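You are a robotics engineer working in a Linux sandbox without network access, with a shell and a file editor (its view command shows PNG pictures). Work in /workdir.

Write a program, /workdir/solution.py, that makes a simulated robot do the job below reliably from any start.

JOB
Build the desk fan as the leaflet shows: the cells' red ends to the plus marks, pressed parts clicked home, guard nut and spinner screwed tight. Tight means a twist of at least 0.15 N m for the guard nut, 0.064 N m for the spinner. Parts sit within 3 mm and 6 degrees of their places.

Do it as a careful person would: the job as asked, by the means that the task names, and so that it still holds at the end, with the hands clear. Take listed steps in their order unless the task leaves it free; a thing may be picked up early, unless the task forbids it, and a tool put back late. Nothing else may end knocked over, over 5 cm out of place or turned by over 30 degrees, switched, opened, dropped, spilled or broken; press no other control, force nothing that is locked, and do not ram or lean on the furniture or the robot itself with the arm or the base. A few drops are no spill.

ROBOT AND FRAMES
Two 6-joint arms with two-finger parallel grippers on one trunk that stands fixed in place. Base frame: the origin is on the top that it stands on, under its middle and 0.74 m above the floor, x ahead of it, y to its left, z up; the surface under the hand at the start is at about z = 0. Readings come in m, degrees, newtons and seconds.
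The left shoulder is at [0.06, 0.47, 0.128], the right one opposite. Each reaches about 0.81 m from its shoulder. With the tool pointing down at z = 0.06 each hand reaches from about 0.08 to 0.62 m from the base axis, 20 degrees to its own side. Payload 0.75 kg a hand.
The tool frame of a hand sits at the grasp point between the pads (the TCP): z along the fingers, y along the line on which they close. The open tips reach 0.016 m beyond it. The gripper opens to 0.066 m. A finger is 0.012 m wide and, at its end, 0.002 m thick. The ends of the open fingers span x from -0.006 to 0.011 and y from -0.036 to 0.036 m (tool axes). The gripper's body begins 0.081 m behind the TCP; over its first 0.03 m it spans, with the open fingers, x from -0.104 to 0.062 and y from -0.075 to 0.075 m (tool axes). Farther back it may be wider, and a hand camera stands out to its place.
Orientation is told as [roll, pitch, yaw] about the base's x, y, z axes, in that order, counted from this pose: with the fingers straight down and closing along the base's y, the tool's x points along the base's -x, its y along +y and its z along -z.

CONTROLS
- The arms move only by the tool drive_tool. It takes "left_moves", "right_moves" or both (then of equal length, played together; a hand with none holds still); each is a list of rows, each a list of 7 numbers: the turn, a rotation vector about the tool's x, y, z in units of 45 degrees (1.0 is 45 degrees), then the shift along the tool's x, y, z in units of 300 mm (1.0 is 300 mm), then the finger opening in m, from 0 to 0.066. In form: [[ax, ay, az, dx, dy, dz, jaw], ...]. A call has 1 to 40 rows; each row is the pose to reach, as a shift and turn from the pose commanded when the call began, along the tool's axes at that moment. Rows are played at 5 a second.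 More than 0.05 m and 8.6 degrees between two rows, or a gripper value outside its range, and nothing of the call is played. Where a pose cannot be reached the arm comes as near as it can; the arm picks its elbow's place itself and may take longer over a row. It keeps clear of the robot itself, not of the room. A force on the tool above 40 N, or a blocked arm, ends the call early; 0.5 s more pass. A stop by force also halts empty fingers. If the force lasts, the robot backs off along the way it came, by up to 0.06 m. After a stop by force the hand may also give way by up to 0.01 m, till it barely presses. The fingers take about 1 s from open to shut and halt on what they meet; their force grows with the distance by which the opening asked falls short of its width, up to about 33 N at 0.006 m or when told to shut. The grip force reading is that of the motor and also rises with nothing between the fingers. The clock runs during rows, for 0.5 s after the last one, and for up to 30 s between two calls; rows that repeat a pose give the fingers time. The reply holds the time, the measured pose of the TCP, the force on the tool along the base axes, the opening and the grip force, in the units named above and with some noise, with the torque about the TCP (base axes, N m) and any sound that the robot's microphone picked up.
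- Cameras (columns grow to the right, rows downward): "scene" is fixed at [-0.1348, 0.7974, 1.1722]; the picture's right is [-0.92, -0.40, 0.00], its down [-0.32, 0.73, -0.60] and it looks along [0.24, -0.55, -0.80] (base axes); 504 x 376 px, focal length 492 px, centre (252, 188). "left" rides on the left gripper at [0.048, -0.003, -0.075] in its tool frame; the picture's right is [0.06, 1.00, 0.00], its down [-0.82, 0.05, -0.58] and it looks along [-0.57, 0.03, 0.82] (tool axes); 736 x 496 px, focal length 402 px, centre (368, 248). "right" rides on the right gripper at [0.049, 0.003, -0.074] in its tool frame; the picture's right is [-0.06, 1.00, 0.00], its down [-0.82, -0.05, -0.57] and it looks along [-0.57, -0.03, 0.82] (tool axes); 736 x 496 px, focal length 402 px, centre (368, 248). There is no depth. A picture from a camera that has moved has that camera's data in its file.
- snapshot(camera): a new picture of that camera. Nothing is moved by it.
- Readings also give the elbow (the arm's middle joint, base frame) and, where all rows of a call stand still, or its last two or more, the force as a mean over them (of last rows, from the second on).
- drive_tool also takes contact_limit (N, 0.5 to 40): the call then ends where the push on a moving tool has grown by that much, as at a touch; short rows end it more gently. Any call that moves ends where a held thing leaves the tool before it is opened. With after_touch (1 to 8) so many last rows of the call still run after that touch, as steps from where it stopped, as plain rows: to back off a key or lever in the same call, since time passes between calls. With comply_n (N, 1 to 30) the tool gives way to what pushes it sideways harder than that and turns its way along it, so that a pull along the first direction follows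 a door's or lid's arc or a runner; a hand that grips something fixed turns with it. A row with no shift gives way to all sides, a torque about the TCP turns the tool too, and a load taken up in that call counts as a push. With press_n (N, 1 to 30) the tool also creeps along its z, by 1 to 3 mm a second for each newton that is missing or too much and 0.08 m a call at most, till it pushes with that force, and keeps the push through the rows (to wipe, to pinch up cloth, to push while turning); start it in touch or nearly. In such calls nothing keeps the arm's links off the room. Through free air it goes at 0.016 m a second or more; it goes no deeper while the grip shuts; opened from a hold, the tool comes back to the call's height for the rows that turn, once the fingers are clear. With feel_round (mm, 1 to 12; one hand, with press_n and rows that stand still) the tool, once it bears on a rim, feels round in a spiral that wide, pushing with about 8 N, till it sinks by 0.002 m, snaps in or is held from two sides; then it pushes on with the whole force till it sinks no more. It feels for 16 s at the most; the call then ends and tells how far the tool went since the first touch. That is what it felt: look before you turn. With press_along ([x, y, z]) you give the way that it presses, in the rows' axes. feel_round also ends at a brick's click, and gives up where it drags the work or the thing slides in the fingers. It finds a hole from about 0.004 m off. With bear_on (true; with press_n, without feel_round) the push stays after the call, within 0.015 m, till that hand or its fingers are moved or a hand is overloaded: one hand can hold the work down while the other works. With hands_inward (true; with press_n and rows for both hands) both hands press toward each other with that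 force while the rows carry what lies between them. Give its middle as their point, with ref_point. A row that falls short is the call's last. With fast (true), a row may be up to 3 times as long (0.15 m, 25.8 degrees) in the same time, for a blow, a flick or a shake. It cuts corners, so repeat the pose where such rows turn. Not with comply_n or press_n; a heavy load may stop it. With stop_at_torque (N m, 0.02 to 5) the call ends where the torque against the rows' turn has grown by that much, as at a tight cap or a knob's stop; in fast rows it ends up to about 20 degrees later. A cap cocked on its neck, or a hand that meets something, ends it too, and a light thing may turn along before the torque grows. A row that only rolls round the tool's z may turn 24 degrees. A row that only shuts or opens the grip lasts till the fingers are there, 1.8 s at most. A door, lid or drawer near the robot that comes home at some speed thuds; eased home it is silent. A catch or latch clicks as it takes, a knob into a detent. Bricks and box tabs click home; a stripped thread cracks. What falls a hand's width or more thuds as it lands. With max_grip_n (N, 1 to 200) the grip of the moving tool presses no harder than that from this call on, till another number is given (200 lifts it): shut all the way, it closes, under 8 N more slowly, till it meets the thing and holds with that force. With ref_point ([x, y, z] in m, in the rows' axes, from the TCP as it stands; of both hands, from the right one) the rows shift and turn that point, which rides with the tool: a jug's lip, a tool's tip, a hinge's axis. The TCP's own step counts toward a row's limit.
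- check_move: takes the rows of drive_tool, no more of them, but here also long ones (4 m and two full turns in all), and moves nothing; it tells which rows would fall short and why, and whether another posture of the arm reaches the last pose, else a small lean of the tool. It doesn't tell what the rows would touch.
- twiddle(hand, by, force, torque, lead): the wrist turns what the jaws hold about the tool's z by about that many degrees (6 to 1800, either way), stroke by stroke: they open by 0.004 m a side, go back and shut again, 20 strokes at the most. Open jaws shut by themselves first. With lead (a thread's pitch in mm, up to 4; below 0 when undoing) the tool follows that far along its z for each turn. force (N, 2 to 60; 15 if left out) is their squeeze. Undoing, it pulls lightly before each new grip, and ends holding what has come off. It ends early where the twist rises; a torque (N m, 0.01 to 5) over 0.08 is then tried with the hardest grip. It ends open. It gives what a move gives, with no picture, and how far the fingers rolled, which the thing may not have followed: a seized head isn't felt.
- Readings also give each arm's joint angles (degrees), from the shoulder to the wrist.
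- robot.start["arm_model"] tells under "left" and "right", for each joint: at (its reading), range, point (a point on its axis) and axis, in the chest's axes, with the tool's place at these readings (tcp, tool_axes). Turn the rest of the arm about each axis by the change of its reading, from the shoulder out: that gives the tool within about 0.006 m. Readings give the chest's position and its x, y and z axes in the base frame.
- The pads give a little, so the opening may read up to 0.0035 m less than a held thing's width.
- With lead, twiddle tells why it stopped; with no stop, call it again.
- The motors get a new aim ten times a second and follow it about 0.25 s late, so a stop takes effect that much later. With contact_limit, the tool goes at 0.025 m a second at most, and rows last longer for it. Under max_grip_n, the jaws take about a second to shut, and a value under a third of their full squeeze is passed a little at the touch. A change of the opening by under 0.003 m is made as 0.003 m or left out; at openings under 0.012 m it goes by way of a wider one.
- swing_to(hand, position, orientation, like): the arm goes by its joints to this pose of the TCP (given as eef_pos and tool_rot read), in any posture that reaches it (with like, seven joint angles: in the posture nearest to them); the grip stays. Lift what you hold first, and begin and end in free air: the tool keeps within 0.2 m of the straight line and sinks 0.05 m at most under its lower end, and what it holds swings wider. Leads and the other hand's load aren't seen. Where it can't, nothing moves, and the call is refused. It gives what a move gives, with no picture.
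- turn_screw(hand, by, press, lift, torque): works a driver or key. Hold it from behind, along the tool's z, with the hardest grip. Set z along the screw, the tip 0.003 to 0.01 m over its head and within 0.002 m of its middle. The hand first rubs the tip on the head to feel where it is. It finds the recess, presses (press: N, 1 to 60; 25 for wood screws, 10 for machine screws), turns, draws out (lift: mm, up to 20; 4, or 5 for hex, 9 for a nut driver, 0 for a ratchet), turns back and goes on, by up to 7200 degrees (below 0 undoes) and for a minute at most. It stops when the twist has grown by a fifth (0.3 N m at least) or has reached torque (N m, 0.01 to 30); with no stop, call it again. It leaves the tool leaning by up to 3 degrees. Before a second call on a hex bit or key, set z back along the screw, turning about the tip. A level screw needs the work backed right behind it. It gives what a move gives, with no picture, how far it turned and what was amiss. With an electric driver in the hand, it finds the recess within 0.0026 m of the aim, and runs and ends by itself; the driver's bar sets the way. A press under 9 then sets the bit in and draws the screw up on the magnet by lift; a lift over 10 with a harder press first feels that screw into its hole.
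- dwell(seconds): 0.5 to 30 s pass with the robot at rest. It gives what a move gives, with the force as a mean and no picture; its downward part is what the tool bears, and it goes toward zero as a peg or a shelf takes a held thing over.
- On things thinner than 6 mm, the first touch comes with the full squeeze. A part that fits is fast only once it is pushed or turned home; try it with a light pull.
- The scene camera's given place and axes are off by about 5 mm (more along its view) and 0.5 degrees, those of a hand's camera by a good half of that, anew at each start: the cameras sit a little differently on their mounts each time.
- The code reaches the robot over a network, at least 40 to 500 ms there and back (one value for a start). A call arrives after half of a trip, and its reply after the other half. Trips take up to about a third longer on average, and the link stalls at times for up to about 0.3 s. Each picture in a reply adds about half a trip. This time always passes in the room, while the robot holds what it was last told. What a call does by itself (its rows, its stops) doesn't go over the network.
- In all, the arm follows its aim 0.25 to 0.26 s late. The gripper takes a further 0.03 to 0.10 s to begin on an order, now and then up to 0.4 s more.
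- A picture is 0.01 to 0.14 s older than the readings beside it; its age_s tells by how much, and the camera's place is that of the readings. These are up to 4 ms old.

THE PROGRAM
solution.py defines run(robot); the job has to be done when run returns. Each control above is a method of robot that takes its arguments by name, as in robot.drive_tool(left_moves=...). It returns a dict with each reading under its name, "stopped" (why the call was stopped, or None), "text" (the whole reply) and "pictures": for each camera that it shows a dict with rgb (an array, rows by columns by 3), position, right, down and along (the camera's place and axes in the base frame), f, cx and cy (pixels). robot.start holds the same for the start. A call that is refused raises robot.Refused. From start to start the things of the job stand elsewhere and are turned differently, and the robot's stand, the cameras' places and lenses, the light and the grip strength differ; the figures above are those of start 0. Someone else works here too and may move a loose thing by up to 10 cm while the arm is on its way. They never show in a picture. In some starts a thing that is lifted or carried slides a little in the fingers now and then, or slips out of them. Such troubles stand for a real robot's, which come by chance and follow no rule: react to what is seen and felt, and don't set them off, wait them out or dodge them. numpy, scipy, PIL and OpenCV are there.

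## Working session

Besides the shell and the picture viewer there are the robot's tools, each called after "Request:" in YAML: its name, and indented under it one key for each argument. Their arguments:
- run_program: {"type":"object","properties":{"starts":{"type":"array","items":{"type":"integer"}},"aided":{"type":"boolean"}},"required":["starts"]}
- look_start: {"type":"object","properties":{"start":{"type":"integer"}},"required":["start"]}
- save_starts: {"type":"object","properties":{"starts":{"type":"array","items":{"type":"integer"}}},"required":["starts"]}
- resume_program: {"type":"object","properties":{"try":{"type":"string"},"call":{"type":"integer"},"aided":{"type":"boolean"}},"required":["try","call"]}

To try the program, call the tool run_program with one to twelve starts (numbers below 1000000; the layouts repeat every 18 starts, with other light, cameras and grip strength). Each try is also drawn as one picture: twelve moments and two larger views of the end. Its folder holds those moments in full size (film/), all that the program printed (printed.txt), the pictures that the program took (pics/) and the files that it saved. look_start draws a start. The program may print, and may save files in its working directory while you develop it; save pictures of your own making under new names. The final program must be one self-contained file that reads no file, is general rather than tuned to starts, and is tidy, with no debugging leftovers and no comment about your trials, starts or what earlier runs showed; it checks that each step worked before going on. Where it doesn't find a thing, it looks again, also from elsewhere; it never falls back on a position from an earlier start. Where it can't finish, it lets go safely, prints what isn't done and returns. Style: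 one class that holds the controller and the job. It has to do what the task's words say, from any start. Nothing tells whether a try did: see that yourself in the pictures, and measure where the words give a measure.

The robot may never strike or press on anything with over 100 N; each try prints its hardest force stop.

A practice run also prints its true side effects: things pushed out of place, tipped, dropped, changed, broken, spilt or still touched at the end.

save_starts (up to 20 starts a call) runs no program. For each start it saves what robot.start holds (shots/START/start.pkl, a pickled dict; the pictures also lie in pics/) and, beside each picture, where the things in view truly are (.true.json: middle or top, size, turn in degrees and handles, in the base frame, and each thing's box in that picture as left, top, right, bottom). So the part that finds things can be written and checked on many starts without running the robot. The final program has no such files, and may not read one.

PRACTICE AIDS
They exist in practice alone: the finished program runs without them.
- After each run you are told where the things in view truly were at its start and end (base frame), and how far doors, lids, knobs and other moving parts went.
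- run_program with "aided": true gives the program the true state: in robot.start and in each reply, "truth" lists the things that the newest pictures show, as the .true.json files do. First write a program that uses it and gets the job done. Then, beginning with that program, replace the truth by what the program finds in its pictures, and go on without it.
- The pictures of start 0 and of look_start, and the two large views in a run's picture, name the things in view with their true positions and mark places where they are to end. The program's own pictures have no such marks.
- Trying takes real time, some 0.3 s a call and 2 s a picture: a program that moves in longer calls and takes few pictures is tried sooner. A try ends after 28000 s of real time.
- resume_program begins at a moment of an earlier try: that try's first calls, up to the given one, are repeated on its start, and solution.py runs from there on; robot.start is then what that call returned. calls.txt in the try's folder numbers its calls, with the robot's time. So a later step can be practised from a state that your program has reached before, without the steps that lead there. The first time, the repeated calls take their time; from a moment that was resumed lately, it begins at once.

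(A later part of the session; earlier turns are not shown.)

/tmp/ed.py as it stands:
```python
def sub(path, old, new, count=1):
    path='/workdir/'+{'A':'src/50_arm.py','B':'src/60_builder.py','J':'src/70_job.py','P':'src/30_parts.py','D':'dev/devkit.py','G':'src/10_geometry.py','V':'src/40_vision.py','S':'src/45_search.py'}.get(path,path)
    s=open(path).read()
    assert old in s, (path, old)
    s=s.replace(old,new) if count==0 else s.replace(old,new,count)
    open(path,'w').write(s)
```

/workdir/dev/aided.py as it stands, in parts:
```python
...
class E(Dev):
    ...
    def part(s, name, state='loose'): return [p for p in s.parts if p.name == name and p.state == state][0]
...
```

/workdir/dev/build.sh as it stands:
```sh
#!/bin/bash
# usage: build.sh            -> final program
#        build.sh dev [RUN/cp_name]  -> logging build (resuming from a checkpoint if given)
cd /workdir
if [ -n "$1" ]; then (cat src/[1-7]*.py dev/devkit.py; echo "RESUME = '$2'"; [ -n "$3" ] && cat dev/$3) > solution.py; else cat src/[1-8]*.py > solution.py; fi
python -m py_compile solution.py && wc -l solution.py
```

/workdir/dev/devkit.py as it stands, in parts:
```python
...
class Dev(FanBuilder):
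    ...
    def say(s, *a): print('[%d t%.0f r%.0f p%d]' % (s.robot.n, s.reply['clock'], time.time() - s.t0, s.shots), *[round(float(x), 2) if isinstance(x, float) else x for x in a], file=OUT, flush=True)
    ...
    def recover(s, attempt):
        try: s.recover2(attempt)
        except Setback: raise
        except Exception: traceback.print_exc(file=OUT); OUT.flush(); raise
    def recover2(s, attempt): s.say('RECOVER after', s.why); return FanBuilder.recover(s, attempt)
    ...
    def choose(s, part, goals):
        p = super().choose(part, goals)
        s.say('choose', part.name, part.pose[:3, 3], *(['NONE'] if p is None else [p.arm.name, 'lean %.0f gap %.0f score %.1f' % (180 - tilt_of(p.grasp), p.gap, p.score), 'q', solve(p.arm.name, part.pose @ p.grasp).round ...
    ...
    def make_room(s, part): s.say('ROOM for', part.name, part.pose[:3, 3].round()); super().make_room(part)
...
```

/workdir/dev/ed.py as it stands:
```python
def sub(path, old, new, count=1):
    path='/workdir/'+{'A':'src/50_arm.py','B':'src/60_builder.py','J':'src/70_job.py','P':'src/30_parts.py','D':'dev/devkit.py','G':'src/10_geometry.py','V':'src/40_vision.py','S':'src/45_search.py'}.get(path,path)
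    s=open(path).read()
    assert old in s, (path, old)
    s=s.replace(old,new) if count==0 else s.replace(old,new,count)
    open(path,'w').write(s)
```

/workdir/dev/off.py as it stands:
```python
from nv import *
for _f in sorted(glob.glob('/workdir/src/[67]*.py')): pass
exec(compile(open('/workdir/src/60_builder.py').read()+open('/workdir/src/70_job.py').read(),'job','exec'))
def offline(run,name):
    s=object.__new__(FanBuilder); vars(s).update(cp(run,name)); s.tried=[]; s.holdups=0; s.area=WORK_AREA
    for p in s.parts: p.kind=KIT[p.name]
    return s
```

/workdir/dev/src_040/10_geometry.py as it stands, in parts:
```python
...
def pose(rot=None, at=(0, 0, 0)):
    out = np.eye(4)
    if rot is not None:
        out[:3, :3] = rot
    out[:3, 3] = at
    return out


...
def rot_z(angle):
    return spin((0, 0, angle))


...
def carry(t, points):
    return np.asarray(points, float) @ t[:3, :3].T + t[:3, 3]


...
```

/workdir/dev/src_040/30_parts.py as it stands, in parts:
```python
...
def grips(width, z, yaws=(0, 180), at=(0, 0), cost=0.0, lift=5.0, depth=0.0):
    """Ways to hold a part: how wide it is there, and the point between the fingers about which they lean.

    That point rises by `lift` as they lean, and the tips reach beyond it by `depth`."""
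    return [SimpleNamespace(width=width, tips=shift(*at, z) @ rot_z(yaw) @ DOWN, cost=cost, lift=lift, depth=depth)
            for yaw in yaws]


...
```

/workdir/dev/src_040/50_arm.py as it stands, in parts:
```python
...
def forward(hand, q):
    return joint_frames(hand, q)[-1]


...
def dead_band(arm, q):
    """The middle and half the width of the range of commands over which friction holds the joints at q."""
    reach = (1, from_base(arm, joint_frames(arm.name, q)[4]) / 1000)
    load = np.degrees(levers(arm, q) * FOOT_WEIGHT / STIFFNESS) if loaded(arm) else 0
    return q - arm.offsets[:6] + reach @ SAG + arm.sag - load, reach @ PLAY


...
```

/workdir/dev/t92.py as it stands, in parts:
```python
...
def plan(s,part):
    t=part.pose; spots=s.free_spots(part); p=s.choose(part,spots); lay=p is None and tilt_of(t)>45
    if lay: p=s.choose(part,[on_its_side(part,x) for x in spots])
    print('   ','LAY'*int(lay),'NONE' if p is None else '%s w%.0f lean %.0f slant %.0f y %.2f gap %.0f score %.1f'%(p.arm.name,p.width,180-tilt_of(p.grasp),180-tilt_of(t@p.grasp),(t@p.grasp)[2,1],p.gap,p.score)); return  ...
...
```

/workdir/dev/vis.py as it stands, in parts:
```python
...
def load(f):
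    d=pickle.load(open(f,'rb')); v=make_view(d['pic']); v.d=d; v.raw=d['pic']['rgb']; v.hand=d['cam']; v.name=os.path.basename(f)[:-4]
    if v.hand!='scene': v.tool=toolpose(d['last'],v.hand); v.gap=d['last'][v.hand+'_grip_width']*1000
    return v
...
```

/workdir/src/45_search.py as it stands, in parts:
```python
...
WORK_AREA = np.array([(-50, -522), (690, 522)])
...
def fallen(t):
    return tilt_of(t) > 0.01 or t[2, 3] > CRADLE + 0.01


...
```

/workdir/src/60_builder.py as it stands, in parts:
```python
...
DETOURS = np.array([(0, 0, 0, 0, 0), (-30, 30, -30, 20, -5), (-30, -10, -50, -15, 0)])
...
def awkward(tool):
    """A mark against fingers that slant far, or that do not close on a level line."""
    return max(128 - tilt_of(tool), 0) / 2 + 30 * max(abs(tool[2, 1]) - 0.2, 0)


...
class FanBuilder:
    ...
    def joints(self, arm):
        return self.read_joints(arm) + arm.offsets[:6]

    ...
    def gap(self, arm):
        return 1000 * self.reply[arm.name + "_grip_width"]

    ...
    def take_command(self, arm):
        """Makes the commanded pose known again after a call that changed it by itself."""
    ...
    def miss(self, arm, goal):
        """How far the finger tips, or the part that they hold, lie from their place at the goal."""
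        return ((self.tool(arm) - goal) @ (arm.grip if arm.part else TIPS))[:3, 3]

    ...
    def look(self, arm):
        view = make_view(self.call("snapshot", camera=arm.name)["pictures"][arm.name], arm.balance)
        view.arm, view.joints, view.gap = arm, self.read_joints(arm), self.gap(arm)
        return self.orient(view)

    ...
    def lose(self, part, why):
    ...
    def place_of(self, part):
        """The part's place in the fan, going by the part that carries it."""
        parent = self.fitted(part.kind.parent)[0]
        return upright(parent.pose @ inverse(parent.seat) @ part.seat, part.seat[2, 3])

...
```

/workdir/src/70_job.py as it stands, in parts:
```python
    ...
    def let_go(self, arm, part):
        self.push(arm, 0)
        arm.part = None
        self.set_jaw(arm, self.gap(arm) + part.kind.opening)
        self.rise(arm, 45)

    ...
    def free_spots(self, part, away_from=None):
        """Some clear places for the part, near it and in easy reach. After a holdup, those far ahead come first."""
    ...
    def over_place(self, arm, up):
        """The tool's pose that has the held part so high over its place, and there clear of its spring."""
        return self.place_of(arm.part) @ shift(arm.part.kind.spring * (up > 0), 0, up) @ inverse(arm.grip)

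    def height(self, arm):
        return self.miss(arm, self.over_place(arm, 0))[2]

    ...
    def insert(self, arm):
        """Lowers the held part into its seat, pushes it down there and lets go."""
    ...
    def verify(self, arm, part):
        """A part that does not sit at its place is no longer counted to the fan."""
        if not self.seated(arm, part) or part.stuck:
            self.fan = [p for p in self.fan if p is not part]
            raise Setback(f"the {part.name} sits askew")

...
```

```bash
cd /workdir/dev; cat > e41.py <<'E'
from ed import sub
sub('P','''                       grips(3.2, 20, at=(0, 64.4)) + grips(3.2, 20, at=(0, -64.4)),
''','''                       rim_grips((0, 180)) + rim_grips((50, 130, 230, 310), cost=8),
''')
sub('P','''def kind(piece,''','''def rim_grips(turns, cost=0.0):
    """Holds on the thin wall of the back guard."""
    return [hold for turn in turns
            for hold in grips(3.2, 20, (turn, turn + 180), carry(rot_z(turn), (0, 64.4, 0))[:2], cost)]


def kind(piece,''')
sub('J','''    def height(self, arm):
        return self.miss(arm, self.over_place(arm, 0))[2]
''','''    def height(self, arm):
        """How far the held part is over its seat. One held by a thin wall pries the fingers open as it stays behind."""
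        pried = max(self.gap(arm) - arm.width - 0.2, 0) if arm.width < 6 else 0
        return self.miss(arm, self.over_place(arm, 0))[2] + 6 * pried
''')
sub('J','''awkward(tool) > 9:''','''awkward(tool) > max(9, 2 * self.setbacks):''')
sub('J','''            if not away_from:
                self.make_room(part)
            raise Setback''','''            if not away_from:
                self.make_room(part)
            if fallen(part.pose) and self.setbacks % 2:
                self.lose(part, "cannot be gripped as it seems to lie")
            raise Setback''')
sub('J','''    def recover(self, attempt):''','''    def recover(self):''')
sub('J','300 if attempt % 2 else 200','300 if self.setbacks % 2 else 200')
sub('J','''        self.tried, self.holdups, last_sweep = [], 0, self.sweeps + len(DETOURS)
        for attempt in takewhile(lambda _: self.sweeps < last_sweep, range(12)):
            try:
                if attempt:
                    self.recover(attempt)
                step(*arguments)
                return True
            except Exception as trouble:  # whatever it was, the hands have yet to be cleared
                print(f"Trouble with {label}: {trouble}.")
''','''        self.tried, self.holdups, self.setbacks, last_sweep = [], 0, 0, self.sweeps + len(DETOURS)
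        while self.setbacks < 14 and self.sweeps < last_sweep:
            try:
                if self.setbacks:
                    self.recover()
                step(*arguments)
                return True
            except Exception as trouble:  # whatever it was, the hands have yet to be cleared
                print(f"Trouble with {label}: {trouble}.")
                self.setbacks += 1
''')
sub('G','from itertools import chain, product, takewhile','from itertools import chain, product')
sub('B','self.clicks, self.sweeps, self.holdups = 0, 0, 0','self.clicks, self.sweeps, self.holdups, self.setbacks = 0, 0, 0, 0')
sub('D','def recover(s, attempt):','def recover(s):'); sub('D','s.recover2(attempt)','s.recover2()'); sub('D','def recover2(s, attempt)','def recover2(s)'); sub('D','FanBuilder.recover(s, attempt)','FanBuilder.recover(s)')
E
python e41.py; sed -i 's/s.holdups=0; s.area/s.holdups=0; s.setbacks=0; s.area/' off.py
cat > t101.py <<'E'
from t92 import *
s=offline('041_start421','backguard0'); s.meets_itself=lambda *a:False
g=[p for p in s.parts if p.name=='back guard'][0]
for a in s.arms: a.part=None
p=s.choose(g,[s.fan[0].pose@g.kind.seats[0]]); print(p.grasp[:3,3],p.score)
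g.pose=pickle.load(open('h421.pkl','rb')); plan(s,g); print(s.choose(g,s.free_spots(g)).grasp[:3,3])
E
OMP_NUM_THREADS=1 python t101.py
cat > x_421.py <<'E'
# resume with the back guard in the left hand, at the end of its lowering
LETGO = False
_restore = Dev.restore
def restore(s, path):
    _restore(s, path); s.area = WORK_AREA; s.first = True
    for a in s.arms: a.adrift = True
    s.arms[0].parked = False; s.arms[1].parked = True
Dev.restore = restore
_fetch = Dev.fetch
def fetch(s, name, seat):
    if not s.first: return _fetch(s, name, seat)
    s.first = False; a = s.arms[0]; g = [p for p in s.parts if p.name == name][0]
    grip, poses = pickle.load(open('/workdir/dev/g421.pkl', 'rb'))
    for p, t in zip(s.fan, poses): p.pose = t
    a.part, a.grip, a.first_grip, a.width, a.jaw = g, grip, grip, 2.0, 0.0
    g.seat = seat @ rot_z(180); s.say('probe gap', s.gap(a), 'miss', s.miss(a, s.over_place(a, 0)), 'height', s.height(a), s.reply['left_ft_force']); s.look(a)
    a.aim = forward(a.name, dead_band(a, s.joints(a))[0]); s.take_command(a)
    if LETGO:
        g.pose = s.place_of(g); s.fan.append(g); s.let_go(a, g); s.verify(a, g)
    else: s.insert(a)
Dev.fetch = fetch
_persist = Dev.persist
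Dev.persist = lambda s, label, *a: 'nut' not in label and _persist(s, label, *a)
E
cat > x_moved.py <<'E'
_restore = Dev.restore
def restore(s, path):
    _restore(s, path); s.area = WORK_AREA
    for a in s.arms: a.adrift = True; a.parked = False
Dev.restore = restore
_persist = Dev.persist
Dev.persist = lambda s, label, *a: 'lid' not in label and _persist(s, label, *a)
E
cd ..; grep snapshot runs/040_start419/calls.txt | tail -22 | tr '\n' ';'; echo; tail -8 runs/040_start422/calls.txt | tr '\n' ';';  dev/build.sh dev 041_start421/cp_backguard0 x_421.py
```

```text
[-3.  64.4 37. ] 13.460598742299636
     left w3 lean 20 slant 15 y -0.20 gap 23 score 4.8
[-54.88 -34.78  36.66]
109 248.9 s snapshot;111 251.5 s snapshot;118 259.9 s snapshot;120 263.7 s snapshot;122 266.2 s snapshot;126 270.5 s snapshot;181 334.1 s snapshot;183 336.2 s snapshot;187 342.7 s snapshot;190 354.0 s snapshot;192 364.9 s snapshot;194 368.3 s snapshot;196 374.7 s snapshot;198 378.7 s snapshot;200 382.2 s snapshot;202 385.6 s snapshot;205 396.6 s snapshot;207 400.0 s snapshot;209 406.3 s snapshot;211 410.3 s snapshot;213 413.8 s snapshot;215 417.1 s snapshot;
281 450.1 s drive_tool;282 450.9 s drive_tool;283 451.0 s check_move;284 455.7 s drive_tool;285 459.6 s drive_tool;286 459.7 s snapshot;287 461.2 s drive_tool;288 462.7 s drive_tool;2675 solution.py
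```

Request:
resume_program:
  try: "040_start421"
  call: 491
  aided: true

```text
start 421: the program ran to its end; ended at 730 s after 10 calls; force stops 0; side effects: none; picture: runs/042_start421/film.png
truly, at the start (base frame, m): weighted foot middle [0.338, 0.08, 0.017], turned 80.0 degrees; back guard middle [0.415, 0.255, 0.022], turned -90.0 degrees; three-blade propeller middle [0.345, 0.481, 0.01], turned 77.0 degrees; front guard middle [0.398, -0.117, 0.021], turned -98.0 degrees; long cell middle [0.255, 0.205, 0.013], turned -90.0 degrees; long cell middle [0.147, 0.071, 0.009], turned -97.0 degrees; battery lid middle [0.242, 0.289, 0.009], turned -171.0 degrees; speed knob middle [0.216, 0.12, 0.007], turned -179.0 degrees; yoke middle [0.287, -0.285, 0.029], turned 104.0 degrees; motor pod middle [0.203, -0.303, 0.044], turned -82.0 degrees; guard nut middle [0.359, -0.308, 0.006], turned 106.0 degrees; spinner middle [0.556, -0.281, 0.008], turned 78.0 degrees; rim clip middle [0.335, -0.248, 0.007], turned 42.0 degrees; centre cap middle [0.211, 0.013, 0.005], turned -84.0 degrees; long cell rest middle [0.275, 0.205, 0.004], turned -90.0 degrees; yoke rest middle [0.275, -0.065, 0.006], turned -90.0 degrees
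truly, at the end (base frame, m): weighted foot middle [0.25, 0.04, 0.017], turned -179.0 degrees; back guard middle [0.251, 0.007, 0.114], turned -179.0 degrees; three-blade propeller middle [0.345, 0.481, 0.01], turned 77.0 degrees; front guard middle [0.398, -0.117, 0.021], turned -98.0 degrees; battery lid middle [0.25, 0.07, 0.024], turned -179.0 degrees; speed knob middle [0.203, -0.014, 0.029], turned 162.0 degrees; yoke middle [0.251, 0.007, 0.05], turned 1.0 degrees; motor pod middle [0.251, 0.007, 0.092], turned -179.0 degrees; guard nut middle [0.359, -0.308, 0.006], turned 106.0 degrees; spinner middle [0.556, -0.281, 0.008], turned 78.0 degrees; rim clip middle [0.335, -0.248, 0.007], turned 42.0 degrees; centre cap middle [0.131, -0.079, 0.005], turned -84.0 degrees; scent cap middle [0.365, 0.615, 0.007], turned -90.0 degrees; speed wheel middle [0.31, 0.65, 0.006], turned -90.0 degrees; long cell rest middle [0.275, 0.205, 0.004], turned -90.0 degrees; back grille middle [0.445, 0.63, 0.015], turned -90.0 degrees
Not done: fitting the nut, fitting the propeller, fitting the spinner, fitting the front guard, fitting the clip, fitting the second clip, fitting the cap.
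```

```bash
cd /workdir; cut -c1-200 runs/042_start421/dev.txt | tail -40
```

```text
[608 t714 r2 p105] ===== backguard0
[608 t714 r2 p105] probe gap 2.0 miss [1.1 0.6 0.8] height 0.83 [-0.1, -1.3, -3.0]
[611 t717 r9 p106]   push l 3 [ 1.3  0.6 -0.6] F [ 1. -2. 11.] 
[612 t718 r12 p106]   push l 3 [ 1.2  1.1 -1.6] F [ 2. -2. 14.] 
[616 t723 r20 p107]   fan  foot 0.93/137 lid 0.92/195 knob 0.37/19 yoke 0.72/227 pod 0.75/289 back  0.89/350 [-1.1 -0.3 -0.2  0.1] miss back guard [ 0.  -0.3  0.5  0.1 -0.5  0.5] rise 0.0
[616 t723 r20 p107]   truth foot [0.25, 0.04] -179.0 [('back guard', 0, 33, 114, 0), ('pod', 0, 33, 92, 0)]
[617 t730 r26 p107] END backguard0 cpu 2.05
```

```bash
cd /workdir; cat dev/build.sh; cat dev/x_421.py; cat dev/x_moved.py; wc -l src/*.py
```

```text
#!/bin/bash
# usage: build.sh            -> final program
#        build.sh dev [RUN/cp_name]  -> logging build (resuming from a checkpoint if given)
cd /workdir
if [ -n "$1" ]; then (cat src/[1-7]*.py dev/devkit.py; echo "RESUME = '$2'"; [ -n "$3" ] && cat dev/$3) > solution.py; else cat src/[1-8]*.py > solution.py; fi
python -m py_compile solution.py && wc -l solution.py
# resume with the back guard in the left hand, at the end of its lowering
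LETGO = False
_restore = Dev.restore
def restore(s, path):
    _restore(s, path); s.area = WORK_AREA; s.first = True
    for a in s.arms: a.adrift = True
    s.arms[0].parked = False; s.arms[1].parked = True
Dev.restore = restore
_fetch = Dev.fetch
def fetch(s, name, seat):
    if not s.first: return _fetch(s, name, seat)
    s.first = False; a = s.arms[0]; g = [p for p in s.parts if p.name == name][0]
    grip, poses = pickle.load(open('/workdir/dev/g421.pkl', 'rb'))
    for p, t in zip(s.fan, poses): p.pose = t
    a.part, a.grip, a.first_grip, a.width, a.jaw = g, grip, grip, 2.0, 0.0
    g.seat = seat @ rot_z(180); s.say('probe gap', s.gap(a), 'miss', s.miss(a, s.over_place(a, 0)), 'height', s.height(a), s.reply['left_ft_force']); s.look(a)
    a.aim = forward(a.name, dead_band(a, s.joints(a))[0]); s.take_command(a)
    if LETGO:
        g.pose = s.place_of(g); s.fan.append(g); s.let_go(a, g); s.verify(a, g)
    else: s.insert(a)
Dev.fetch = fetch
_persist = Dev.persist
Dev.persist = lambda s, label, *a: 'nut' not in label and _persist(s, label, *a)
_restore = Dev.restore
def restore(s, path):
    _restore(s, path); s.area = WORK_AREA
    for a in s.arms: a.adrift = True; a.parked = False
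Dev.restore = restore
_persist = Dev.persist
Dev.persist = lambda s, label, *a: 'lid' not in label and _persist(s, label, *a)
   119 src/10_geometry.py
   144 src/20_solids.py
   257 src/30_parts.py
   239 src/40_vision.py
   328 src/45_search.py
   226 src/50_arm.py
   599 src/60_builder.py
   601 src/70_job.py
     2 src/80_run.py
  2515 total
```

```bash
cd /workdir; sed -n 484,505p runs/040_start421/calls.txt | cut -c1-260; echo; sed -n 488,505p runs/042_start421/calls.txt | cut -c1-260
```

```text
484 705.0 s drive_tool
485 706.2 s drive_tool
486 707.4 s drive_tool
487 708.5 s drive_tool
488 709.7 s drive_tool
489 710.8 s drive_tool
490 712.2 s drive_tool
491 713.4 s drive_tool
492 714.9 s drive_tool
493 716.5 s drive_tool
494 718.1 s drive_tool
495 719.6 s drive_tool
496 720.8 s drive_tool
497 722.7 s drive_tool
498 722.8 s snapshot
499 730.8 s drive_tool
500 730.8 s snapshot
501 737.1 s drive_tool
502 737.2 s snapshot
503 744.4 s drive_tool
504 744.5 s snapshot
505 756.1 s drive_tool

488 709.7 s drive_tool
489 710.8 s drive_tool
490 712.2 s drive_tool
491 713.4 s drive_tool
492 714.4 s dwell
493 714.5 s snapshot
494 715.4 s swing_to
495 716.9 s drive_tool
496 718.5 s drive_tool
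497 720.1 s drive_tool
498 721.2 s drive_tool
499 723.2 s drive_tool
500 723.3 s snapshot
501 729.5 s drive_tool
```

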